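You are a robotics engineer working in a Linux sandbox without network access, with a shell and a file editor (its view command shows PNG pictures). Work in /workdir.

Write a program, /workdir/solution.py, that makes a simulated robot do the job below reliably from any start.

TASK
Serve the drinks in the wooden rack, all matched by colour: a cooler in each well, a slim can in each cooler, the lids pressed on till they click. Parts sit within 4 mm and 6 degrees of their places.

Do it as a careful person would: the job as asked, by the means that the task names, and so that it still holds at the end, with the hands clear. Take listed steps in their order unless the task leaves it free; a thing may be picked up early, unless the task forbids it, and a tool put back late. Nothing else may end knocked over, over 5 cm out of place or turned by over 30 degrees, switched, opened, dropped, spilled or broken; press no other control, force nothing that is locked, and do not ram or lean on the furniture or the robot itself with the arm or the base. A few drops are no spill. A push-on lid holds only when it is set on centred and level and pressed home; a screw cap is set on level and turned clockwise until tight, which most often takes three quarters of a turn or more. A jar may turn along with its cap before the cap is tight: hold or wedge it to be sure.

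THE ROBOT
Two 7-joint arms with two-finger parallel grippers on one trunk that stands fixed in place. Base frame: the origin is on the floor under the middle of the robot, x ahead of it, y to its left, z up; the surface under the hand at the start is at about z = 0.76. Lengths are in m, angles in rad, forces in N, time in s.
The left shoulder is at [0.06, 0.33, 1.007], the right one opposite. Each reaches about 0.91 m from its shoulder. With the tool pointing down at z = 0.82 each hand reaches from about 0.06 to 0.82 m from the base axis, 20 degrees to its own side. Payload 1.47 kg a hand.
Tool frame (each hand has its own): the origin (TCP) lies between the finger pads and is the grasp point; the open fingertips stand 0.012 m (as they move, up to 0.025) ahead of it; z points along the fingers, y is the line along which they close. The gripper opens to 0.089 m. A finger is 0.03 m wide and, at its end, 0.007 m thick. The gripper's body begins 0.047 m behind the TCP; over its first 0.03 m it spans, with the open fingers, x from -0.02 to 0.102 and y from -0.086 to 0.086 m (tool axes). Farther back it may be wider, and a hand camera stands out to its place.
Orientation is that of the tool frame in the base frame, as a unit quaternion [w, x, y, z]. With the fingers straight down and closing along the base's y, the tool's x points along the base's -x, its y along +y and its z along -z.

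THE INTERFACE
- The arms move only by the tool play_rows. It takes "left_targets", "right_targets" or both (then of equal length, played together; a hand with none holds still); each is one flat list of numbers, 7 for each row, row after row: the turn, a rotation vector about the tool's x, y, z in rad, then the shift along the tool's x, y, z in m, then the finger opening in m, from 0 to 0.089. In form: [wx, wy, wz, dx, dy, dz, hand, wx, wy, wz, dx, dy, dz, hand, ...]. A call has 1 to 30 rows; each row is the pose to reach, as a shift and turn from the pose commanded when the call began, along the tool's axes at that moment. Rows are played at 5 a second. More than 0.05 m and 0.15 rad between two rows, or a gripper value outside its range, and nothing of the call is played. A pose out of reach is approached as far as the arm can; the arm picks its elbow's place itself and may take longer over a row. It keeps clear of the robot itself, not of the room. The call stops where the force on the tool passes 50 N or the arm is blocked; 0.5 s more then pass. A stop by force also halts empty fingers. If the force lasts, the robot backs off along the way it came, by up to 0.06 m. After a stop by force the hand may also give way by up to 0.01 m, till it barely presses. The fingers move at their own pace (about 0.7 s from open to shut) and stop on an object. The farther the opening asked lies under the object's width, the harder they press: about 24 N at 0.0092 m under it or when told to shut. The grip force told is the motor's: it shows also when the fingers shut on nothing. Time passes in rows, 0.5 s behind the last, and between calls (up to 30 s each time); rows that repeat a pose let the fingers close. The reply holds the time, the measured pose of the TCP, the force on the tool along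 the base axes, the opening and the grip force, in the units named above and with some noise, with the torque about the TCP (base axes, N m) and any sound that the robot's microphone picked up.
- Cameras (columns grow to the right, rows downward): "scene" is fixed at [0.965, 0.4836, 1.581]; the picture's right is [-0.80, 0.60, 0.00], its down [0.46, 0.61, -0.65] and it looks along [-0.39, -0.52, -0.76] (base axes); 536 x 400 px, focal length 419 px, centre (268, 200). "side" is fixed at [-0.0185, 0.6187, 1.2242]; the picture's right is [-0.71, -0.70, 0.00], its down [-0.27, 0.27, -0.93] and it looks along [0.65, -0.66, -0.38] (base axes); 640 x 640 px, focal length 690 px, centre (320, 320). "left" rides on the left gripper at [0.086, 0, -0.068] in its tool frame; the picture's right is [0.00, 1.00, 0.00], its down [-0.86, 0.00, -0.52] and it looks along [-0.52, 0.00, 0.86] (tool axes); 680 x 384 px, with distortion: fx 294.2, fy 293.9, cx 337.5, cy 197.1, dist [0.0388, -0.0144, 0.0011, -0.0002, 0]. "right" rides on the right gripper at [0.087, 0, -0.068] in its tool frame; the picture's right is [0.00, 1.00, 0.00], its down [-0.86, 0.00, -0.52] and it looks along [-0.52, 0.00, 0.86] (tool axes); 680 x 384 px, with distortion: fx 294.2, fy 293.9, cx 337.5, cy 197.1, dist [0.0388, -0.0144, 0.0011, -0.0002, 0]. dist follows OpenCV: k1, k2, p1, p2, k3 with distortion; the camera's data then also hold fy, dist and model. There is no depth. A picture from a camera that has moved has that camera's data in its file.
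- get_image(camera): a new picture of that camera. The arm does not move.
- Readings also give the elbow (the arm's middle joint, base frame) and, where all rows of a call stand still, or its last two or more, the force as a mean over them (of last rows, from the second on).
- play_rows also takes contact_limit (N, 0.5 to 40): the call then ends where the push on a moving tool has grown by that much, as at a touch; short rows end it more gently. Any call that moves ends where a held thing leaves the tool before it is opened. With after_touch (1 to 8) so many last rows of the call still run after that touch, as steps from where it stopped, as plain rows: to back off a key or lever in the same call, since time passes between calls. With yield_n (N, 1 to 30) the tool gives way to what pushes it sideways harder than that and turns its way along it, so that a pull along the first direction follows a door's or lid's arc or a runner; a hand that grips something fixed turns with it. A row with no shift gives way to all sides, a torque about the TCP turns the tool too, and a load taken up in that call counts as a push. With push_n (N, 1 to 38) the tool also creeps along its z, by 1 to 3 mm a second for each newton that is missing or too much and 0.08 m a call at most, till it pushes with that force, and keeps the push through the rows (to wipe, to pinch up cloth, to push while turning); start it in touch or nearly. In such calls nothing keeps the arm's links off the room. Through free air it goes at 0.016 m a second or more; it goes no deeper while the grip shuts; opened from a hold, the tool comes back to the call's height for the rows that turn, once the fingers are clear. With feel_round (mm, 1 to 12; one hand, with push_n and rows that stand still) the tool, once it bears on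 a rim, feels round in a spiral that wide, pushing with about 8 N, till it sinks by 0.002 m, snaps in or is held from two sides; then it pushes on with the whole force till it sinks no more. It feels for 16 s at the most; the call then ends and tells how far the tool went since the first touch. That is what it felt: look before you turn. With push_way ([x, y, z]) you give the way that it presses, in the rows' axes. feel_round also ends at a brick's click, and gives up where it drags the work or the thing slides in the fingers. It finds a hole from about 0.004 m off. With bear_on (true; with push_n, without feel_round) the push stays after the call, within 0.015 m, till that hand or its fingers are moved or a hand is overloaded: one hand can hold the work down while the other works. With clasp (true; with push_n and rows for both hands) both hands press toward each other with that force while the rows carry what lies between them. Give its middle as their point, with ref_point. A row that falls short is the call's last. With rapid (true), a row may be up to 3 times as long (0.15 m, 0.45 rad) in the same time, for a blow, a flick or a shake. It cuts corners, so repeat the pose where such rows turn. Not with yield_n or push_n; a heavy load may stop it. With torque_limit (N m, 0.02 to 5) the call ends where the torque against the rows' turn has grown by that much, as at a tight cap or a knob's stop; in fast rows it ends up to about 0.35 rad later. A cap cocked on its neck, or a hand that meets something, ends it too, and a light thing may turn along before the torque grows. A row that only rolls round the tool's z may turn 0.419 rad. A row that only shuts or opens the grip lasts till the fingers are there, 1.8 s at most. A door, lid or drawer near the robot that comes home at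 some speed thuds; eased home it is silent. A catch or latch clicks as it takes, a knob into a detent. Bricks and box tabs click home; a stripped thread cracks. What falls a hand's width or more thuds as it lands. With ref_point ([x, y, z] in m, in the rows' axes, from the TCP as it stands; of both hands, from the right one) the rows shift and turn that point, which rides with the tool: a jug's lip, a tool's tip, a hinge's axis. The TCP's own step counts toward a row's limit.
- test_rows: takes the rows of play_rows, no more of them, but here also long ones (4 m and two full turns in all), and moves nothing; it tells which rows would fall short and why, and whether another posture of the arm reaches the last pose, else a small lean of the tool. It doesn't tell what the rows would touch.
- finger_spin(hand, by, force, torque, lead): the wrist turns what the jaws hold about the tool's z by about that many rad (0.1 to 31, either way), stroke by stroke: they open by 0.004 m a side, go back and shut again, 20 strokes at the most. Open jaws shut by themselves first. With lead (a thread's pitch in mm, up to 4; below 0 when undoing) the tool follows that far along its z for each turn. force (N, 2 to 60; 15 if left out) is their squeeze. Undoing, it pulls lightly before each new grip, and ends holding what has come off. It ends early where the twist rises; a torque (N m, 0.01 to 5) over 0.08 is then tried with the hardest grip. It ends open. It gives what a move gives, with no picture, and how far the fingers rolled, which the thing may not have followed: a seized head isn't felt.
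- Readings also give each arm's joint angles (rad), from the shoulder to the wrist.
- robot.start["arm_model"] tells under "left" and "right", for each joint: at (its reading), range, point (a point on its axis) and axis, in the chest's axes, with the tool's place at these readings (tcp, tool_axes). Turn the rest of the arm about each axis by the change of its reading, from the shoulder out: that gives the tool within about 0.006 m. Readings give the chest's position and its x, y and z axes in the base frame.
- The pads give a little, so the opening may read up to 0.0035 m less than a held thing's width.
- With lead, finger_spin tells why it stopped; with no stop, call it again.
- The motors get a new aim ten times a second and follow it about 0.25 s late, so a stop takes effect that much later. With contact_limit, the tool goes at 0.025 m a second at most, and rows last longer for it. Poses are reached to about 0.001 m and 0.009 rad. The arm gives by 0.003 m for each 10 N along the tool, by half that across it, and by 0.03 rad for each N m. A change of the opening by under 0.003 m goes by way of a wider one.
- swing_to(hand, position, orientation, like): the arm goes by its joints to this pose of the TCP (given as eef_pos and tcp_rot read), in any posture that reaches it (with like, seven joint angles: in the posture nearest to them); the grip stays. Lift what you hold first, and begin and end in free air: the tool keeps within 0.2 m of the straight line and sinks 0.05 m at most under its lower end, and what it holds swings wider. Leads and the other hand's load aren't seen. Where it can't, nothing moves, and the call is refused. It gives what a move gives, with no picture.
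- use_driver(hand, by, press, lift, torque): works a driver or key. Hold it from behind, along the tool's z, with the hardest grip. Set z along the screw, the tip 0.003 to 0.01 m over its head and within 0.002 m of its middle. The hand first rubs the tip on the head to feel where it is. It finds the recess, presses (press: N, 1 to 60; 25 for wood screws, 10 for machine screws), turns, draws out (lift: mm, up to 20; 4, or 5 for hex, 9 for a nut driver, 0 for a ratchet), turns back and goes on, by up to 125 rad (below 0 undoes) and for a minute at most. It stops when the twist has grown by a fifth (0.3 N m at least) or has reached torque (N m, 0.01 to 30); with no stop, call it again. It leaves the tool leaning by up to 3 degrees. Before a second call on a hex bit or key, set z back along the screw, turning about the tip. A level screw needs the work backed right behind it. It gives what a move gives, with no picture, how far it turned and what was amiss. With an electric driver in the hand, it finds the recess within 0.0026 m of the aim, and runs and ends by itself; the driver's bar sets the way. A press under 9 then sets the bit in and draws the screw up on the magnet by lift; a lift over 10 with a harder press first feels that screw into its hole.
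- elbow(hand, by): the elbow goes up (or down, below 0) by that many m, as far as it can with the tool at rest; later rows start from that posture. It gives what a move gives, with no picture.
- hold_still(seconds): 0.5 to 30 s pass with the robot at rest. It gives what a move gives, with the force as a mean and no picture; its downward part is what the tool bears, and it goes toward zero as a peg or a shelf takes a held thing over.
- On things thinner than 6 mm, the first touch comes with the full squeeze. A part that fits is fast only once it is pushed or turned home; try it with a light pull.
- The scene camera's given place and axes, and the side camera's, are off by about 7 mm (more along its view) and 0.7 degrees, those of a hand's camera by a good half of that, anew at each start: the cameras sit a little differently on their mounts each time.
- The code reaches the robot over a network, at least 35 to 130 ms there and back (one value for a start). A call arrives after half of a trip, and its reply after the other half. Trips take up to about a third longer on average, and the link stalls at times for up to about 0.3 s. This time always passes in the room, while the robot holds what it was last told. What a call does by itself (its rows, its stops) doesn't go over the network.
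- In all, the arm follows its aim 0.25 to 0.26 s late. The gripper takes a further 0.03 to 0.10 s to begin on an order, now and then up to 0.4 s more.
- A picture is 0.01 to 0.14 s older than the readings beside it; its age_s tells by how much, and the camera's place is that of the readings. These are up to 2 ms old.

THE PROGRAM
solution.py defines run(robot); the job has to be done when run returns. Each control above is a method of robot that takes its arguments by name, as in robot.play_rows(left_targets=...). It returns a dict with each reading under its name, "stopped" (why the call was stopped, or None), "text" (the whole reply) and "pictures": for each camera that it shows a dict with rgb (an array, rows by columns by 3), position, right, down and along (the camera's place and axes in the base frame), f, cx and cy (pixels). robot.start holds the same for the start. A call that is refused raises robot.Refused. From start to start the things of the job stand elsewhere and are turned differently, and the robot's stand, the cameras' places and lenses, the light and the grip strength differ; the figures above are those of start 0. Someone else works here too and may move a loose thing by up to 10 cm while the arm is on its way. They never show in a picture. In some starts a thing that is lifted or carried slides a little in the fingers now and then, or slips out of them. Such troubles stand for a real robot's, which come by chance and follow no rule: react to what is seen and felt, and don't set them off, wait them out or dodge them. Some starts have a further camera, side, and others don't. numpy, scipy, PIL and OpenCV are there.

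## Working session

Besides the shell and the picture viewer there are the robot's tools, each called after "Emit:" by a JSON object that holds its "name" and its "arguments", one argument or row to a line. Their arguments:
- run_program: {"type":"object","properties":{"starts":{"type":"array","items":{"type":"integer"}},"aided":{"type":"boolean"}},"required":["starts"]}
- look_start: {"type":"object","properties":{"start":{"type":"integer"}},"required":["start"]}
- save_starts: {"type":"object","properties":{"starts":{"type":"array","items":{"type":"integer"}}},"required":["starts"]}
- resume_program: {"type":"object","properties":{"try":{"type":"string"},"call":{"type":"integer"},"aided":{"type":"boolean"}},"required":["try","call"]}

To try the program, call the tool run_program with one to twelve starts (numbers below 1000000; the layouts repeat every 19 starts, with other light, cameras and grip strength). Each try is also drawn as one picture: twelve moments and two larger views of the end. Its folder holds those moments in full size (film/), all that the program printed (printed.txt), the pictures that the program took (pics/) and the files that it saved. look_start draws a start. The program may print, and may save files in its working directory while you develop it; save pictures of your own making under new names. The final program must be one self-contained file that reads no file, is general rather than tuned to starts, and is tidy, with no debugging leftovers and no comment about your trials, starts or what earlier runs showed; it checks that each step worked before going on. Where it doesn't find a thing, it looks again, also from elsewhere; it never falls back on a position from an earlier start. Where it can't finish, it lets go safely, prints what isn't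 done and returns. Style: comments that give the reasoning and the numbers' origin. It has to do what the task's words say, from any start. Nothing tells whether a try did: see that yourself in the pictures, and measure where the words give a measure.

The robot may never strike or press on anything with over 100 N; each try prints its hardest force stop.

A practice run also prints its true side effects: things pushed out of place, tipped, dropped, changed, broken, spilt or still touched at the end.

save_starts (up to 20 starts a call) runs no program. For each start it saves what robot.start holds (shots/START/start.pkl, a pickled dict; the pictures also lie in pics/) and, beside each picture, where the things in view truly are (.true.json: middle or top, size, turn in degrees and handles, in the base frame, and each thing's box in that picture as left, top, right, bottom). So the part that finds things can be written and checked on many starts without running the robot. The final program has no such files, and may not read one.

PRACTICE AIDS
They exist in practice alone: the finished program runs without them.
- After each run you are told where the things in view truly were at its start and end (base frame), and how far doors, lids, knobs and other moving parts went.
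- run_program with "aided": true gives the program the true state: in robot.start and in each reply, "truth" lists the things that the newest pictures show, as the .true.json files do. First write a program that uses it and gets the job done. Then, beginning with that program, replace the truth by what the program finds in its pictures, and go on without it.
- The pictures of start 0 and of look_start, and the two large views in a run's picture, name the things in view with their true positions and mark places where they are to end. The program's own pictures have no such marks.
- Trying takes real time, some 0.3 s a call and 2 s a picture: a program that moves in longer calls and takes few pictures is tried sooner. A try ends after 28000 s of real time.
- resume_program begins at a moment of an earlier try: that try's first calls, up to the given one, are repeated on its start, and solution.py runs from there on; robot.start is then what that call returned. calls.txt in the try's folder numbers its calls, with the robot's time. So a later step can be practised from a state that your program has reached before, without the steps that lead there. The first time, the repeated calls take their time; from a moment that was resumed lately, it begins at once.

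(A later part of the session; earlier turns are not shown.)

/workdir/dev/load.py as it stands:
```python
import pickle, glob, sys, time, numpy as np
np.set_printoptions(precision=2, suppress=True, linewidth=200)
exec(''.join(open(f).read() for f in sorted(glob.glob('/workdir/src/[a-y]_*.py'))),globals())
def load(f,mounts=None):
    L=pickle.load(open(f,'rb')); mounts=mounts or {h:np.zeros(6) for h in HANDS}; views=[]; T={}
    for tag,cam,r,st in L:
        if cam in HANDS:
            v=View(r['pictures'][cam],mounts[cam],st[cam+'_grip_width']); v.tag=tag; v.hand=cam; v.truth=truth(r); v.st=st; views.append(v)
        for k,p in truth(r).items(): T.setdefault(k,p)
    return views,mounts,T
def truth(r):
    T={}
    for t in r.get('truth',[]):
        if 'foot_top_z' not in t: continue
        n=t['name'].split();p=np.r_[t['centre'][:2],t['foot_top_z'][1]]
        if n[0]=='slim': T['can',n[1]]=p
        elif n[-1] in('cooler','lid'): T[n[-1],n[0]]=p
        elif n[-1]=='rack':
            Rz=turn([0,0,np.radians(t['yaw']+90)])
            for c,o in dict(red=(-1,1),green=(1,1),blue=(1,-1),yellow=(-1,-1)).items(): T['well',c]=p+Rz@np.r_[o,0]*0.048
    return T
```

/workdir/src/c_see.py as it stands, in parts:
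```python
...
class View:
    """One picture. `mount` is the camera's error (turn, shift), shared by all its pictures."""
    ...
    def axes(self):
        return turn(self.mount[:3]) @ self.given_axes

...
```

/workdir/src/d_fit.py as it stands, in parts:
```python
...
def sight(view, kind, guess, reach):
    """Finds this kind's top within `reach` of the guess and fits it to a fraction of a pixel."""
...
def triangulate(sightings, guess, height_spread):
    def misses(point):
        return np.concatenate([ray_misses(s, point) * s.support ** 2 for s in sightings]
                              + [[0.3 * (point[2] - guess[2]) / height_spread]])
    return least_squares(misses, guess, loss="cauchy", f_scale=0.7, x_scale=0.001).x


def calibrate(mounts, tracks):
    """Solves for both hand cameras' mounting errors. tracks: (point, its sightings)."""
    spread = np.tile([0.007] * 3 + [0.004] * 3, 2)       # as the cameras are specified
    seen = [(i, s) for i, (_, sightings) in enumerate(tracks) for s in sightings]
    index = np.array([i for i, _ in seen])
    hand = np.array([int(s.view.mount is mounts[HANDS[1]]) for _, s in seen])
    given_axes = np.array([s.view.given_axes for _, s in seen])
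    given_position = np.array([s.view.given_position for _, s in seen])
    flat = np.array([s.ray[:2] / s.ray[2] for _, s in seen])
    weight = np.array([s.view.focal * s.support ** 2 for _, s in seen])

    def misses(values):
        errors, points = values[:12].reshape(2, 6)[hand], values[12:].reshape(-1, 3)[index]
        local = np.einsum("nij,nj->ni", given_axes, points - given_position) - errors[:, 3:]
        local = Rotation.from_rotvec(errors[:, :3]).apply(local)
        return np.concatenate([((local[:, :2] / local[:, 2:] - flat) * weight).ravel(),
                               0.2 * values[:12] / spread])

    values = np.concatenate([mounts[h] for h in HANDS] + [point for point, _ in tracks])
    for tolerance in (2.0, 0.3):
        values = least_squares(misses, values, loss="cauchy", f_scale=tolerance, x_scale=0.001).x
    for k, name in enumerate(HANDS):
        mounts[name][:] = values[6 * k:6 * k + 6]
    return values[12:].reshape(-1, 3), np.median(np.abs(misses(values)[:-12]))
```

View /workdir/dev/a.png

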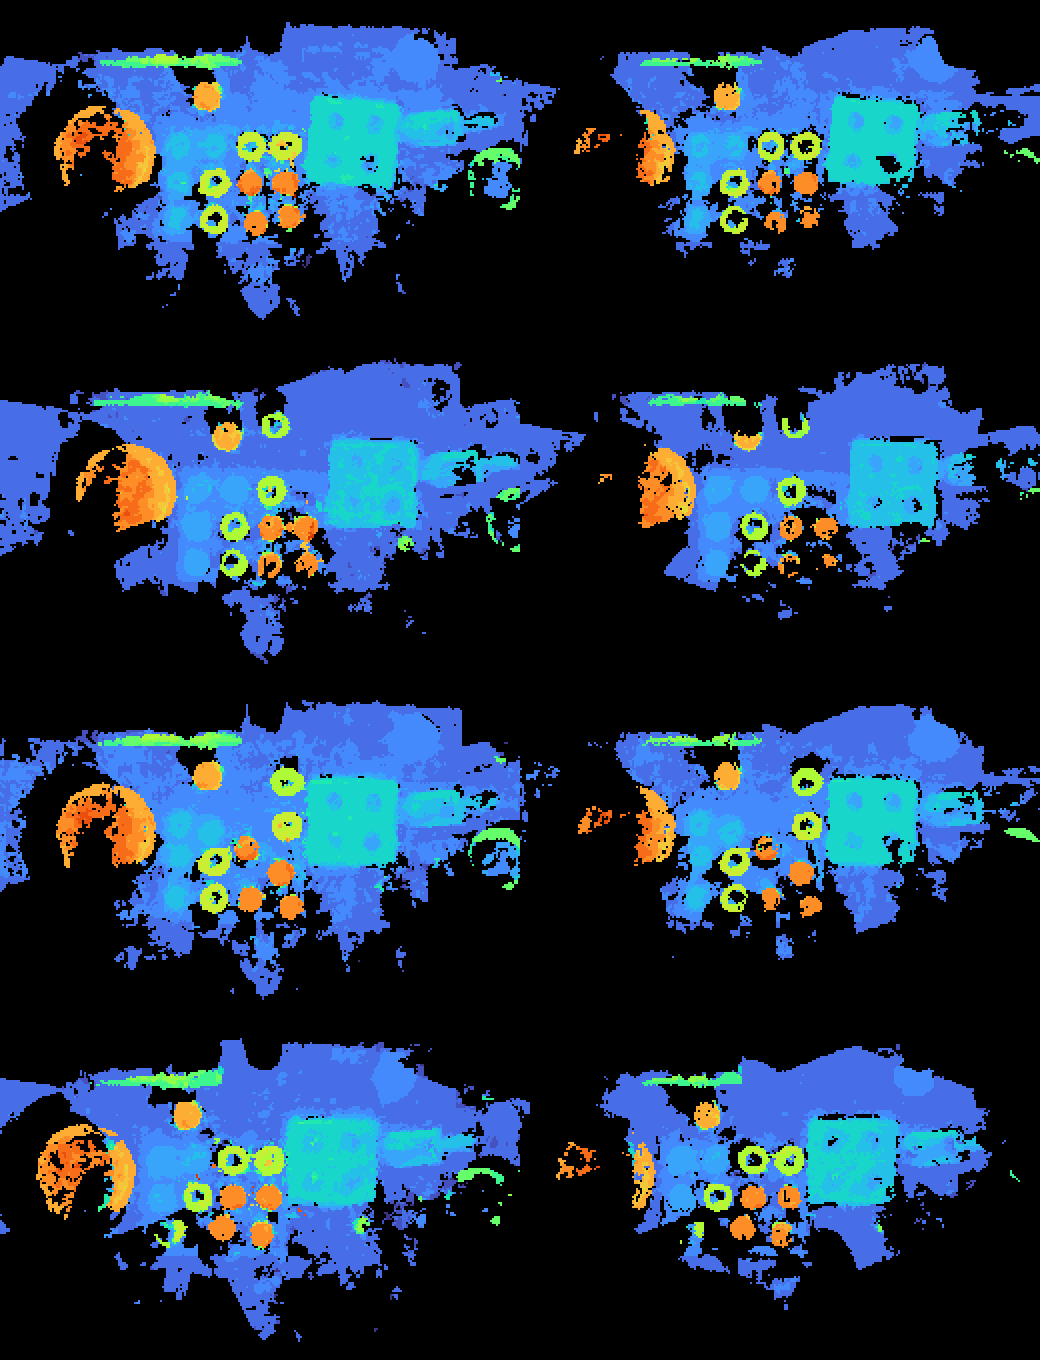

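```bash
cd /workdir; cat > src/a_head.py <<'E'
"""Serve four drinks in the rack: coolers into wells, cans into coolers, lids onto cans.

Every part is an upright cylinder, so it is found as a level circle in the hand cameras'
pictures. Units are metres, radians and newtons; places are in the base frame.
"""
import itertools
from dataclasses import dataclass

import cv2
import numpy as np
from scipy import ndimage
from scipy.optimize import least_squares
from scipy.spatial.transform import Rotation

UP = np.array([0.0, 0.0, 1.0])
COLOURS = ("red", "yellow", "green", "blue")
SIDE = {"left": 1.0, "right": -1.0}
TABLE = 0.76


@dataclass(frozen=True)
class Shape:
    radius: float
    height: float
    seated: float       # its top above the rack's, once it is in its place
    edges: tuple        # radii of the circles that show on the top, outermost first
    wall: float = 0.0   # a thin rim shows as a bright line of this width
    bevel: float = 0.0  # the outermost circle lies this far under the top


# The set's dimensions, in the order of stacking. Wells are 20 mm deep, a cooler's floor is
# 5 mm thick, and a lid that has clicked overlaps its can by 5 mm.
SHAPES = {
    "well": Shape(0.0390, 0.034, 0.000, (0.0390, 0.0315)),
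    "cooler": Shape(0.0305, 0.088, 0.068, (0.0303, 0.0281), wall=0.0022),
    "can": Shape(0.0265, 0.134, 0.119, (0.0249,)),
    "lid": Shape(0.0280, 0.016, 0.130, (0.0278,), bevel=0.0022),
}
BELOW = {"cooler": "well", "can": "cooler", "lid": "can"}


class Trouble(Exception):
    """A step did not work out; the message tells what was seen or felt."""


def turn(vector):
    return Rotation.from_rotvec(vector).as_matrix()


def turn_between(a, b):
    """The rotation vector, in a's axes, that takes orientation a to b."""
    return Rotation.from_matrix(a.T @ b).as_rotvec()


def norm(v):
    return np.linalg.norm(v, axis=-1)


def unit(v):
    return v / np.maximum(norm(v), 1e-9)[..., None]


def across(v, axis):
    """The part of v at right angles to a unit axis."""
    return v - (v * axis).sum(-1, keepdims=True) * axis


def level(azimuth):
    """Horizontal unit vectors."""
    return np.stack([np.cos(azimuth), np.sin(azimuth), np.zeros_like(azimuth)], axis=-1)


def apart(a, b):
    """Distance as seen from above."""
    return norm(a[..., :2] - b[..., :2])


def at_height(point, z):
    """A copy of a point or pose with another z."""
    point = np.array(point, float)
    point[..., 2] = z
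    return point
E
cat > src/b_grip.py <<'E'


# ---------------------------------------------------------------- the arm's shape
# A pose is (x, y, z, azimuth, tilt): the fingers lean from straight down toward the azimuth
# and close along a level line. The camera is on the outer, upper side.

OPEN = 0.089
CAMERA = np.array([0.086, 0.0, -0.068])
PAD = 0.015                                  # half a finger's width
UPPER_ARM, FOREARM = 0.2977, 0.3512          # joint to joint, from the robot's arm model


def tool_rotation(pose):
    out, tilt = level(pose[..., 3]), pose[..., 4, None]
    x = np.cos(tilt) * out + np.sin(tilt) * UP
    z = np.sin(tilt) * out - np.cos(tilt) * UP
    return np.stack([x, np.cross(z, x), z], axis=-1)


def shifted(pose, shift):
    return pose + np.append(shift, (0, 0))


def camera_offset(pose):
    return tool_rotation(pose) @ CAMERA


def finger_tip(opening):
    """How far the fingertips stand ahead of the TCP: they ride on 55 mm parallel links."""
    return np.sqrt(0.055 ** 2 - (opening / 2 - 0.009) ** 2) - 0.030


def finger_outline(opening):
    """The outer side of one finger, from its tip to the knuckle, as (y, z) in tool axes."""
    half, tip = opening / 2, finger_tip(opening)
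    knuckle = (np.interp(opening, (0.0, 0.07, OPEN), (0.054, 0.082, 0.086)),
               np.interp(opening, (0.0, 0.07, OPEN), (-0.038, -0.056, -0.066)))
    return np.array([(half, tip), (half + 0.007, tip), (half + 0.0135, tip - 0.011),
                     (half + 0.0135, tip - 0.040), (half + 0.020, tip - 0.047), knuckle])


def finger_points(opening):
    outline = finger_outline(opening)
    side = np.vstack([outline, (outline[2:-1] + outline[3:]) / 2, outline[-1] - (0, 0.012)])
    return np.array([(x, sign * y, z) for x in (-PAD, 0, PAD) for sign in (-1, 1) for y, z in side])


def slab(xs, half_width, z):
    return [(x, y, z) for x in xs for y in np.linspace(-half_width, half_width, 5)]


# The rigid parts of the hand, as measured on its pictures: palm, housing, the plug block on
# the lower side, and the camera with its bracket.
BODY_POINTS = np.array(
    slab((-0.02, 0, 0.02), 0.03, -0.047) + slab((-0.025, 0.025), 0.052, -0.075)
    + slab((-0.0375, 0.0375), 0.052, -0.115) + slab((-0.0375, 0.0375), 0.055, -0.16)
    + slab((-0.056, -0.04), 0.022, -0.081) + slab((-0.056,), 0.022, -0.121)
    + slab((0.072,), 0.018, -0.074) + slab((0.1,), 0.018, -0.058) + slab((0.107,), 0.018, -0.085))
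WRIST_RADIUS = 0.048


def shoulder(hand):
    return np.array([0.06, 0.33 * SIDE[hand], 1.007])


def wrist_joints(hand, pose):
    """Where the tool's axis meets the wrist link, and that link's other end."""
    along = tool_rotation(pose)[..., 2]
    heel = pose[..., :3] - 0.2468 * along
    return heel, heel - 0.076 * unit(across(heel - shoulder(hand), along))


def spare_reach(hand, pose):
    return UPPER_ARM + FOREARM - norm(wrist_joints(hand, pose)[1] - shoulder(hand))


def pulled_in(hand, pose):
    """The pose, drawn level toward the shoulder as far as it is out of reach."""
    pose = np.array(pose, float)
    for _ in range(4):
        inward = unit(across(shoulder(hand) - wrist_joints(hand, pose)[1], UP))
        pose[..., :3] += np.maximum(0.0015 - spare_reach(hand, pose), 0)[..., None] * inward
    return pose


def forearm_line(hand, pose, lift=1.0, offset=0.0):
    """From the wrist back along the forearm, with the elbow `lift` of the way up."""
    back = shoulder(hand) - wrist_joints(hand, pose)[1]
    span = norm(back)
    cosine = (FOREARM ** 2 + span ** 2 - UPPER_ARM ** 2) / (2 * FOREARM * span)
    rise = (lift * np.arccos(np.clip(cosine, -1, 1)) + offset)[..., None]
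    return np.cos(rise) * unit(back) + np.sin(rise) * unit(across(UP, unit(back)))


def arm_centres(hand, pose):
    """Centres of balls that cover wrist and forearm; the elbow may stay half way down."""
    heel, wrist = wrist_joints(hand, pose)
    along, back = tool_rotation(pose)[..., 2], forearm_line(hand, pose, lift=0.5)
    return np.stack([heel + 0.07 * along, heel + 0.035 * along, heel, (heel + wrist) / 2]
                    + [wrist + k * back for k in np.arange(0, 0.25, 0.04)], axis=-2)


def wrist_bend(hand, pose):
    """Near zero the wrist is singular. The forearm's roll axis is 0.22 rad off its length."""
    roll_axis = -forearm_line(hand, pose, offset=0.22)
    return np.arccos(np.clip((roll_axis * tool_rotation(pose)[..., 2]).sum(-1), -1, 1))
E
python3 - <<'E'
import re
p='/workdir/src/d_fit.py'
s=open(p).read()
s=s[:s.index('def calibrate')]+'''def track(views, kind, guess, reach):
    """One circle in several pictures: its middle, and the sightings that agree on it."""
    sightings = [sight(view, kind, guess, reach) for view in views]
    sightings = [s for s in sightings if s and s.support > 0.7 and abs(s.scale - 1) < 0.1]
    return (triangulate(sightings, guess, 0.01) if sightings else guess), sightings


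def calibrate(mounts, tracks):
    """Solves for the hand cameras' mounting errors. tracks: (kind, middle, sightings)."""
    spread = np.tile([0.007] * 3 + [0.004] * 3, len(mounts))      # as the cameras are specified
    seen = [(i, s) for i, (_, _, sightings) in enumerate(tracks) for s in sightings]
    index = np.array([i for i, _ in seen])
    camera = np.array([[s.view.mount is mount for mount in mounts].index(True) for _, s in seen])
    given_axes = np.array([s.view.given_axes for _, s in seen])
    given_position = np.array([s.view.given_position for _, s in seen])
    flat = np.array([s.ray[:2] / s.ray[2] for _, s in seen])
    weight = np.array([s.view.focal * s.support ** 2 for _, s in seen])
    wells = np.array([kind == "well" for kind, _, _ in tracks])
    count = len(spread)

    def misses(values):
        errors, points = values[:count].reshape(-1, 6)[camera], values[count:].reshape(-1, 3)
        local = np.einsum("nij,nj->ni", given_axes, points[index] - given_position) - errors[:, 3:]
        local = Rotation.from_rotvec(errors[:, :3]).apply(local)
        # Views from above tell little of a common error in height: the rack's top settles it.
        rack = (points[wells, 2] - TABLE - SHAPES["well"].height) / 0.002
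        pixels = ((local[:, :2] / local[:, 2:] - flat) * weight).ravel()
        # Past a third of a pixel a miss counts less and less.
        pixels = np.sign(pixels) * tolerance * np.sqrt(np.log1p((pixels / tolerance) ** 2))
        return np.concatenate([pixels, 0.2 * values[:count] / spread, rack])

    values = np.concatenate(list(mounts) + [point for _, point, _ in tracks])
    for tolerance in (2.0, 0.3):
        values = least_squares(misses, values, x_scale=0.001, max_nfev=25).x
    for mount, errors in zip(mounts, values[:count].reshape(-1, 6)):
        mount[:] = errors
'''
open(p,'w').write(s)
E
cat > src/g_arm.py <<'E'


# ---------------------------------------------------------------- moving

class Arm:
    """One arm, its gripper and its camera. Each move starts from the pose as last read."""

    def __init__(self, robot, hand):
        self.robot, self.hand = robot, hand
        self.mount = np.zeros(6)
        self.opening = OPEN
        self.read(robot.start)

    def read(self, reply):
        w, x, y, z = reply[f"{self.hand}_tcp_rot"]
        self.rotation = Rotation.from_quat([x, y, z, w]).as_matrix()
        closing = self.rotation[:, 1]
        self.pose = np.array([*reply[f"{self.hand}_eef_pos"], np.arctan2(closing[0], -closing[1]),
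                              np.arctan2(self.rotation[2, 0], -self.rotation[2, 2])])
        self.width = reply[f"{self.hand}_grip_width"]
        self.force = np.array(reply[f"{self.hand}_force"])
        self.stopped, self.text = reply["stopped"], reply["text"]

    def play(self, rows, **options):
        self.read(self.robot.play_rows(**{f"{self.hand}_targets": np.ravel(rows).tolist()}, **options))

    def follow(self, poses, **options):
        """Plays one row for each pose, 30 to a call. Returns whether all were played."""
        position, rotation = self.pose[:3], self.rotation
        poses = pulled_in(self.hand, poses)
        for chunk in np.array_split(poses, -(-len(poses) // 30)):
            self.play([[*turn_between(rotation, tool_rotation(pose)),
                        *(pose[:3] - position) @ rotation, self.opening] for pose in chunk], **options)
            if self.stopped:
                return False
            position, rotation = chunk[-1, :3], tool_rotation(chunk[-1])
        return True

    def move(self, *waypoints, step=0.04):
        """Through free air, easing in and out of each leg, and at rest in the end."""
        poses = [self.pose]
        for goal in waypoints:
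            start = poses[-1]
            # An eased leg peaks at 1.5 times its mean speed; a row may turn 0.15 rad.
            count = int(1.5 * max(norm(goal[:3] - start[:3]) / step, norm(goal[3:] - start[3:]) / 0.13)) + 1
            poses += [start + (goal - start) * k * k * (3 - 2 * k) for k in np.arange(1, count + 1) / count]
        if not self.follow(poses[1:] + poses[-1:] * 2):
            raise Trouble(f"the {self.hand} hand was stopped: {self.stopped}")
        if norm(self.pose[:3] - pulled_in(self.hand, poses[-1])[:3]) > 0.012:
            raise Trouble(f"the {self.hand} hand fell short of its goal")

    def creep(self, goal, limit, step=0.005):
        """A slow, straight move that ends at a touch. Returns whether it got there."""
        count = int(norm(goal[:3] - self.pose[:3]) / step) + 1
        return self.follow(np.linspace(self.pose, goal, count + 1)[1:], contact_limit=limit)

    def set_opening(self, opening):
        self.opening = min(opening, OPEN)
        self.play([[0] * 6 + [self.opening]])

    def look(self):
        picture = self.robot.get_image(camera=self.hand)["pictures"][self.hand]
        return View(picture, self.mount, self.width)

    def rest_pose(self):
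        """Drawn back to its own side and high, out of the other arm's way and view."""
        return np.array([0.36, 0.38 * SIDE[self.hand], 1.14, 0.0, 0.3])

    def unwind(self):
        """Swings to the rest pose with the last joint mid-range, so it can turn either way."""
        pose = self.rest_pose()
        x, y, z, w = Rotation.from_matrix(tool_rotation(pose)).as_quat()
        self.read(self.robot.swing_to(hand=self.hand, position=pose[:3].tolist(), orientation=[w, x, y, z],
                                      like=[0, -0.6, 0, 2.2, 0, 1.0, 0]))

    def rest(self):
        pose = self.rest_pose()
        if norm(self.pose - pose) > 0.05:
            self.move(at_height(self.pose, max(self.pose[2], 1.0)), pose)


# Where the left camera goes for a survey (x, y, z, azimuth and tilt in degrees); the right one
# mirrors it. Neighbours make stereo pairs, and the spread of angles shows the mounting errors.
SURVEY = [(0.42, 0.36, 1.19, 0, 25), (0.54, 0.38, 1.20, 25, 31), (0.66, 0.38, 1.19, -10, 31),
          (0.77, 0.30, 1.16, 20, 45), (0.68, 0.24, 1.18, -25, 25), (0.77, 0.14, 1.16, -20, 40),
          (0.68, 0.08, 1.18, -20, 31), (0.58, 0.08, 1.16, -75, 20), (0.55, 0.22, 1.20, -15, 35),
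          (0.45, 0.08, 1.19, -35, 31), (0.43, 0.22, 1.17, -70, 15)]


def survey_views(arms, middle=0.04):
    views = []
    for arm in arms:
        for other in arms:
            other.rest()
        side = SIDE[arm.hand]
        for x, y, z, azimuth, tilt in SURVEY:
            pose = np.array([x, side * y + middle, z, *np.radians([side * azimuth, tilt])])
            arm.move(shifted(pose, -camera_offset(pose)))
            views.append(arm.look())
    return views
E
cat > dev/wrap.py <<'E'


# ======== dev wrapper (not part of the final program)
import pickle, time as _time
np.set_printoptions(precision=1, suppress=True, linewidth=250)
LOGF = None
def say(*a):
    print(*a, file=LOGF, flush=True)
def true_things(r):
    T = {}
    for t in r.get('truth', []) or []:
        n = t['name'].split()
        if n[0] == 'slim': T['can', n[1]] = t
        elif n[-1] in ('cooler', 'lid'): T[n[-1], n[0]] = t
    return T
class Spy:
    def __init__(s, robot):
        s.r = robot; s.start = robot.start; s.Refused = robot.Refused; s.log = []; s.last = robot.start; s.n = 0; s.T = true_things(robot.start); s.t0 = _time.time()
    def __getattr__(s, name):
        f = getattr(s.r, name)
        def call(**kw):
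            s.n += 1
            try: r = f(**kw)
            except s.Refused as e:
                say(s.n, name, 'REFUSED', e); raise
            s.T.update(true_things(r))
            if name == 'get_image':
                s.log.append((s.n, kw['camera'], r, {k: v for k, v in s.last.items() if k not in ('pictures', 'truth', 'arm_model')}))
                say(s.n, 'pic', len(s.log) - 1, kw['camera'])
            elif name == 'test_rows': say(s.n, 'test', r['text'])
            else:
                s.last = r
                h = kw.get('hand') or ('left' if 'left_targets' in kw else 'right')
                w, x, y, z = r[h + '_tcp_rot']; R = Rotation.from_quat([x, y, z, w]).as_matrix(); p = np.array(r[h + '_eef_pos'])
                extra = [l for l in r['text'].split('\n') if l and not l.startswith(('left_', 'right_', 'chest', 'time_s')) and 'allow a turn' not in l and l != r['stopped']]
                near = ''
                for k, t in true_things(r).items():
                    c = np.array(t['centre']); top = c + [0, 0, SHAPES[k[0]].height / 2]
                    if norm(top - p) < 0.045 or norm(c - p) < 0.045:
                        az = np.arctan2(R[0, 1], -R[1, 1]); near += f" [{k[1]} {k[0]} rel {turn([0, 0, -az]) @ (top - p) * 1000} tilt {t['tilt']}]"
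                opts = {k: v for k, v in kw.items() if not k.endswith('targets') and k not in ('hand', 'orientation', 'like', 'position')}
                st = (r['stopped'] or '')
                st = 'TOUCH' if 'changed by as much' in st else st
                say(s.n, h[0].upper(), len(kw.get(h + '_targets', [])) // 7, 't%.0f' % r['time_s'], p * 1000, 'az%.0f t%.1f' % (np.degrees(np.arctan2(R[0, 1], -R[1, 1])), np.degrees(np.arctan2(R[2, 0], -R[2, 2]))),
                    'F', np.array(r[h + '_force']), 'g%.1f/%.0f' % (r[h + '_grip_width'] * 1000, r[h + '_finger_force']), 'e%.2f q%s' % (r[h + '_elbow'][2], np.array(r[h + '_joint angles'])[4:]), opts or '', st, [e for e in extra if 'changed by as much' not in e] or '', near)
            return r
        return call
_run = run
def run(robot):
    global LOGF, SPY, print
    LOGF = open('log.txt', 'w'); SPY = Spy(robot)
    import builtins, traceback
    def print(*a, **k):
        builtins.print(*a, **k)
        if 'file' not in k: builtins.print('>>', *a, file=LOGF, flush=True)
    try: _run(SPY)
    except Exception: print(traceback.format_exc())
    finally:
        say('real time', round(_time.time() - SPY.t0), 'cpu', round(_time.process_time()))
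        pickle.dump(SPY.log, open('log.pkl', 'wb'))
E
cat > dev/build.sh <<'E'
#!/bin/bash
# build.sh [final | main-file]
cd /workdir
if [ "$1" = final ]; then cat src/[a-z]_*.py > solution.py
elif [ -n "$1" ]; then cat src/[a-y]_*.py $1 dev/wrap.py > solution.py
else cat src/[a-z]_*.py dev/wrap.py > solution.py; fi
python3 -m py_compile solution.py && wc -l solution.py
E
chmod +x dev/build.sh
cat > dev/m_survey.py <<'E'

def run(robot):
    arms=[Arm(robot,h) for h in SIDE]
    for a in arms: a.unwind()
    survey_views(arms)
E
dev/build.sh dev/m_survey.py; sed -i 's/^def load/HANDS=tuple(SIDE)\ndef load/' dev/load.py
```

```text
614 solution.py
```

Emit:
{"name": "run_program", "arguments": {
  "starts": [22,23,26,34,29],
  "aided": true
}}

```text
start 22: the program ran to its end; ended at 71 s after 47 calls; force stops 0; side effects: none; picture: runs/008_start22/film.png
truly, at the start (base frame, m): drinks rack middle [0.739, -0.232, 0.777], turned -91.0 degrees; red can cooler middle [0.54, 0.116, 0.809], turned -91.0 degrees; slim red can middle [0.627, -0.066, 0.832], turned -111.0 degrees; yellow can cooler middle [0.721, 0.021, 0.809], turned -91.0 degrees; slim yellow can middle [0.537, 0.026, 0.832], turned -97.0 degrees; green can cooler middle [0.632, 0.114, 0.809], turned -91.0 degrees; slim green can middle [0.535, -0.064, 0.832], turned -83.0 degrees; blue can cooler middle [0.887, 0.012, 0.804], turned 170.0 degrees; slim blue can middle [0.629, 0.024, 0.832], turned -69.0 degrees; red can lid middle [0.724, 0.111, 0.773], turned -91.0 degrees; yellow can lid middle [0.726, 0.201, 0.773], turned -91.0 degrees; green can lid middle [0.542, 0.206, 0.773], turned -91.0 degrees; blue can lid middle [0.634, 0.204, 0.773], turned -91.0 degrees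; serving tray middle [0.631, 0.069, 0.764], turned -91.0 degrees; salt shaker middle [0.59, -0.31, 0.804], turned -90.0 degrees
truly, at the end (base frame, m): drinks rack middle [0.739, -0.232, 0.777], turned -91.0 degrees; red can cooler middle [0.54, 0.116, 0.809], turned -91.0 degrees; slim red can middle [0.627, -0.066, 0.832], turned -111.0 degrees; yellow can cooler middle [0.721, 0.021, 0.809], turned -91.0 degrees; slim yellow can middle [0.537, 0.026, 0.832], turned -97.0 degrees; green can cooler middle [0.632, 0.114, 0.809], turned -91.0 degrees; slim green can middle [0.535, -0.064, 0.832], turned -83.0 degrees; blue can cooler middle [0.887, 0.012, 0.804], turned 170.0 degrees; slim blue can middle [0.629, 0.024, 0.832], turned -69.0 degrees; red can lid middle [0.724, 0.111, 0.773], turned -91.0 degrees; yellow can lid middle [0.726, 0.201, 0.773], turned -91.0 degrees; green can lid middle [0.542, 0.206, 0.773], turned -91.0 degrees; blue can lid middle [0.634, 0.204, 0.773], turned -91.0 degrees; salt shaker middle [0.59, -0.31, 0.804], turned -90.0 degrees; tumbler middle [0.61, -0.45, 0.806], turned -90.0 degrees
truly, parts that move: orange can ring pull turns from 0 (shut) to 100 (open) degrees: -0 at the start, -0 to -0 on the way, -0 at the end; cassette slot flap turns from 0 (shut) to 90 (open) degrees: -0 at the start, -0 to -0 on the way, -0 at the end; tracking knob turns from -90 (shut) to 90 (open) degrees: -0 at the start, -0 to -0 on the way, -0 at the end; sound switch slides from 0 (shut) to 7 (open) mm: 0 at the start, 0 to 0 on the way, 0 at the end; repeat switch slides from 0 (shut) to 7 (open) mm: 0 at the start, 0 to 0 on the way, 0 at the end

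start 23: the program ran to its end; ended at 69 s after 47 calls; force stops 0; side effects: none; picture: runs/008_start23/film.png
truly, at the start (base frame, m): drinks rack middle [0.734, -0.023, 0.777], turned -91.0 degrees; red can cooler middle [0.557, 0.317, 0.809], turned -89.0 degrees; slim red can middle [0.651, 0.138, 0.832], turned -109.0 degrees; yellow can cooler middle [0.742, 0.229, 0.809], turned -89.0 degrees; slim yellow can middle [0.558, 0.227, 0.832], turned -95.0 degrees; green can cooler middle [0.649, 0.318, 0.809], turned -89.0 degrees; slim green can middle [0.546, 0.124, 0.832], turned -8.0 degrees; blue can cooler middle [0.743, 0.139, 0.809], turned -89.0 degrees; slim blue can middle [0.65, 0.228, 0.832], turned -67.0 degrees; red can lid middle [0.741, 0.319, 0.773], turned -89.0 degrees; yellow can lid middle [0.74, 0.409, 0.773], turned -89.0 degrees; green can lid middle [0.556, 0.407, 0.773], turned -89.0 degrees; blue can lid middle [0.648, 0.408, 0.773], turned -89.0 degrees; salt shaker middle [0.59, -0.11, 0.804], turned -90.0 degrees; serving tray middle [0.65, 0.273, 0.764], turned -89.0 degrees; tumbler middle [0.61, -0.25, 0.806], turned -90.0 degrees
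truly, at the end (base frame, m): drinks rack middle [0.734, -0.023, 0.777], turned -91.0 degrees; red can cooler middle [0.557, 0.317, 0.809], turned -89.0 degrees; slim red can middle [0.651, 0.138, 0.832], turned -109.0 degrees; yellow can cooler middle [0.742, 0.229, 0.809], turned -89.0 degrees; slim yellow can middle [0.558, 0.227, 0.832], turned -95.0 degrees; green can cooler middle [0.649, 0.318, 0.809], turned -89.0 degrees; slim green can middle [0.546, 0.124, 0.832], turned -8.0 degrees; blue can cooler middle [0.743, 0.139, 0.809], turned -89.0 degrees; slim blue can middle [0.65, 0.228, 0.832], turned -67.0 degrees; red can lid middle [0.741, 0.319, 0.773], turned -89.0 degrees; yellow can lid middle [0.74, 0.409, 0.773], turned -89.0 degrees; green can lid middle [0.556, 0.407, 0.773], turned -89.0 degrees; blue can lid middle [0.648, 0.408, 0.773], turned -89.0 degrees; tumbler middle [0.61, -0.25, 0.806], turned -90.0 degrees; salt shaker middle [0.59, -0.11, 0.804], turned -90.0 degrees; cereal bowl middle [0.65, -0.39, 0.794], turned -90.0 degrees
truly, parts that move: orange can ring pull turns from 0 (shut) to 100 (open) degrees: -0 at the start, -0 to -0 on the way, -0 at the end; sound switch slides from 0 (shut) to 7 (open) mm: 0 at the start, 0 to 0 on the way, 0 at the end; repeat switch slides from 0 (shut) to 7 (open) mm: 0 at the start, 0 to 0 on the way, 0 at the end

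start 26: the program ran to its end; ended at 69 s after 47 calls; force stops 0; side effects: none; picture: runs/008_start26/film.png
truly, at the start (base frame, m): drinks rack middle [0.728, -0.188, 0.777], turned -89.0 degrees; red can cooler middle [0.563, 0.155, 0.809], turned -90.0 degrees; slim red can middle [0.655, -0.025, 0.832], turned -110.0 degrees; yellow can cooler middle [0.747, 0.065, 0.809], turned -90.0 degrees; slim yellow can middle [0.582, 0.061, 0.832], turned -91.0 degrees; green can cooler middle [0.655, 0.155, 0.809], turned -90.0 degrees; slim green can middle [0.545, -0.039, 0.832], turned 135.0 degrees; blue can cooler middle [0.874, -0.017, 0.804], turned -136.0 degrees; slim blue can middle [0.655, 0.065, 0.832], turned -68.0 degrees; red can lid middle [0.747, 0.155, 0.773], turned -90.0 degrees; yellow can lid middle [0.747, 0.245, 0.773], turned -90.0 degrees; green can lid middle [0.563, 0.245, 0.773], turned -90.0 degrees; blue can lid middle [0.655, 0.245, 0.773], turned -90.0 degrees; serving tray middle [0.655, 0.11, 0.764], turned -90.0 degrees; popcorn bowl middle [0.715, 0.437, 0.825], turned -90.0 degrees; salt shaker middle [0.59, -0.26, 0.804], turned -90.0 degrees
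truly, at the end (base frame, m): drinks rack middle [0.728, -0.188, 0.777], turned -89.0 degrees; red can cooler middle [0.563, 0.155, 0.809], turned -90.0 degrees; slim red can middle [0.655, -0.025, 0.832], turned -110.0 degrees; yellow can cooler middle [0.747, 0.065, 0.809], turned -90.0 degrees; slim yellow can middle [0.582, 0.061, 0.832], turned -91.0 degrees; green can cooler middle [0.655, 0.155, 0.809], turned -90.0 degrees; slim green can middle [0.545, -0.039, 0.832], turned 135.0 degrees; blue can cooler middle [0.874, -0.017, 0.804], turned -136.0 degrees; slim blue can middle [0.655, 0.065, 0.832], turned -68.0 degrees; red can lid middle [0.747, 0.155, 0.773], turned -90.0 degrees; yellow can lid middle [0.747, 0.245, 0.773], turned -90.0 degrees; green can lid middle [0.563, 0.245, 0.773], turned -90.0 degrees; blue can lid middle [0.655, 0.245, 0.773], turned -90.0 degrees; salt shaker middle [0.59, -0.26, 0.804], turned -90.0 degrees; tumbler middle [0.61, -0.4, 0.806], turned -90.0 degrees
truly, parts that move: orange can ring pull turns from 0 (shut) to 100 (open) degrees: -0 at the start, -0 to -0 on the way, -0 at the end; cassette slot flap turns from 0 (shut) to 90 (open) degrees: -0 at the start, -0 to -0 on the way, -0 at the end; tracking knob turns from -90 (shut) to 90 (open) degrees: -0 at the start, -0 to -0 on the way, -0 at the end; sound switch slides from 0 (shut) to 7 (open) mm: 0 at the start, 0 to 0 on the way, 0 at the end

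start 34: the program ran to its end; ended at 72 s after 47 calls; force stops 0; side effects: none; picture: runs/008_start34/film.png
truly, at the start (base frame, m): drinks rack middle [0.745, -0.13, 0.777], turned -90.0 degrees; red can cooler middle [0.563, 0.278, 0.809], turned 117.0 degrees; slim red can middle [0.655, 0.025, 0.832], turned -110.0 degrees; yellow can cooler middle [0.747, 0.115, 0.809], turned -90.0 degrees; slim yellow can middle [0.578, 0.141, 0.832], turned -171.0 degrees; green can cooler middle [0.655, 0.205, 0.809], turned -90.0 degrees; slim green can middle [0.562, 0.043, 0.832], turned 18.0 degrees; blue can cooler middle [0.747, 0.025, 0.809], turned -90.0 degrees; slim blue can middle [0.655, 0.115, 0.832], turned -68.0 degrees; red can lid middle [0.747, 0.205, 0.773], turned -90.0 degrees; yellow can lid middle [0.747, 0.295, 0.773], turned -90.0 degrees; green can lid middle [0.541, 0.43, 0.768], turned 113.0 degrees; blue can lid middle [0.655, 0.295, 0.773], turned -90.0 degrees; salt shaker middle [0.59, -0.21, 0.804], turned -90.0 degrees; tumbler middle [0.61, -0.35, 0.806], turned -90.0 degrees; serving tray middle [0.655, 0.16, 0.764], turned -90.0 degrees
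truly, at the end (base frame, m): drinks rack middle [0.745, -0.13, 0.777], turned -90.0 degrees; red can cooler middle [0.563, 0.278, 0.809], turned 117.0 degrees; slim red can middle [0.655, 0.025, 0.832], turned -110.0 degrees; yellow can cooler middle [0.747, 0.115, 0.809], turned -90.0 degrees; slim yellow can middle [0.578, 0.141, 0.832], turned -171.0 degrees; green can cooler middle [0.655, 0.205, 0.809], turned -90.0 degrees; slim green can middle [0.562, 0.043, 0.832], turned 18.0 degrees; blue can cooler middle [0.747, 0.025, 0.809], turned -90.0 degrees; slim blue can middle [0.655, 0.115, 0.832], turned -68.0 degrees; red can lid middle [0.747, 0.205, 0.773], turned -90.0 degrees; yellow can lid middle [0.747, 0.295, 0.773], turned -90.0 degrees; green can lid middle [0.541, 0.43, 0.768], turned 113.0 degrees; blue can lid middle [0.655, 0.295, 0.773], turned -90.0 degrees; salt shaker middle [0.59, -0.21, 0.804], turned -90.0 degrees; tumbler middle [0.61, -0.35, 0.806], turned -90.0 degrees
truly, parts that move: orange can ring pull turns from 0 (shut) to 100 (open) degrees: -0 at the start, -0 to -0 on the way, -0 at the end; selector fifth input button slides from 0 (shut) to 3 (open) mm: -0 at the start, -0 to -0 on the way, -0 at the end; selector sixth input button slides from 0 (shut) to 3 (open) mm: -0 at the start, -0 to -0 on the way, -0 at the end; cassette slot flap turns from 0 (shut) to 90 (open) degrees: -0 at the start, -0 to -0 on the way, -0 at the end; key lock switch slides from 0 (shut) to 7 (open) mm: 0 at the start, 0 to 0 on the way, 0 at the end

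start 29: the program ran to its end; ended at 71 s after 47 calls; force stops 0; side effects: none; picture: runs/008_start29/film.png
truly, at the start (base frame, m): drinks rack middle [0.755, -0.237, 0.777], turned -88.0 degrees; red can cooler middle [0.54, 0.108, 0.809], turned -91.0 degrees; slim red can middle [0.63, -0.073, 0.832], turned -111.0 degrees; yellow can cooler middle [0.723, 0.016, 0.809], turned -91.0 degrees; slim yellow can middle [0.539, 0.018, 0.832], turned -97.0 degrees; green can cooler middle [0.632, 0.107, 0.809], turned -91.0 degrees; slim green can middle [0.539, -0.141, 0.827], turned 68.0 degrees; blue can cooler middle [0.722, -0.074, 0.809], turned -91.0 degrees; slim blue can middle [0.647, 0.017, 0.832], turned 79.0 degrees; red can lid middle [0.724, 0.106, 0.773], turned -91.0 degrees; yellow can lid middle [0.734, 0.186, 0.773], turned -11.0 degrees; green can lid middle [0.531, 0.186, 0.773], turned 73.0 degrees; blue can lid middle [0.633, 0.197, 0.773], turned -91.0 degrees; salt shaker middle [0.59, -0.31, 0.804], turned -90.0 degrees; serving tray middle [0.632, 0.062, 0.764], turned -91.0 degrees; tumbler middle [0.61, -0.45, 0.806], turned -90.0 degrees
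truly, at the end (base frame, m): drinks rack middle [0.755, -0.237, 0.777], turned -88.0 degrees; red can cooler middle [0.54, 0.108, 0.809], turned -91.0 degrees; slim red can middle [0.63, -0.073, 0.832], turned -111.0 degrees; yellow can cooler middle [0.723, 0.016, 0.809], turned -91.0 degrees; slim yellow can middle [0.539, 0.018, 0.832], turned -97.0 degrees; green can cooler middle [0.632, 0.107, 0.809], turned -91.0 degrees; slim green can middle [0.539, -0.141, 0.827], turned 68.0 degrees; blue can cooler middle [0.722, -0.074, 0.809], turned -91.0 degrees; slim blue can middle [0.647, 0.017, 0.832], turned 79.0 degrees; red can lid middle [0.724, 0.106, 0.773], turned -91.0 degrees; yellow can lid middle [0.734, 0.186, 0.773], turned -11.0 degrees; green can lid middle [0.531, 0.186, 0.773], turned 73.0 degrees; blue can lid middle [0.633, 0.197, 0.773], turned -91.0 degrees; salt shaker middle [0.59, -0.31, 0.804], turned -90.0 degrees; tumbler middle [0.61, -0.45, 0.806], turned -90.0 degrees
truly, parts that move: orange can ring pull turns from 0 (shut) to 100 (open) degrees: -0 at the start, -0 to -0 on the way, -0 at the end; cassette slot flap turns from 0 (shut) to 90 (open) degrees: -0 at the start, -0 to -0 on the way, -0 at the end; tracking knob turns from -90 (shut) to 90 (open) degrees: -0 at the start, -0 to -0 on the way, -0 at the end; sound switch slides from 0 (shut) to 7 (open) mm: 0 at the start, 0 to 0 on the way, 0 at the end; repeat switch slides from 0 (shut) to 7 (open) mm: 0 at the start, 0 to 0 on the way, 0 at the end
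```

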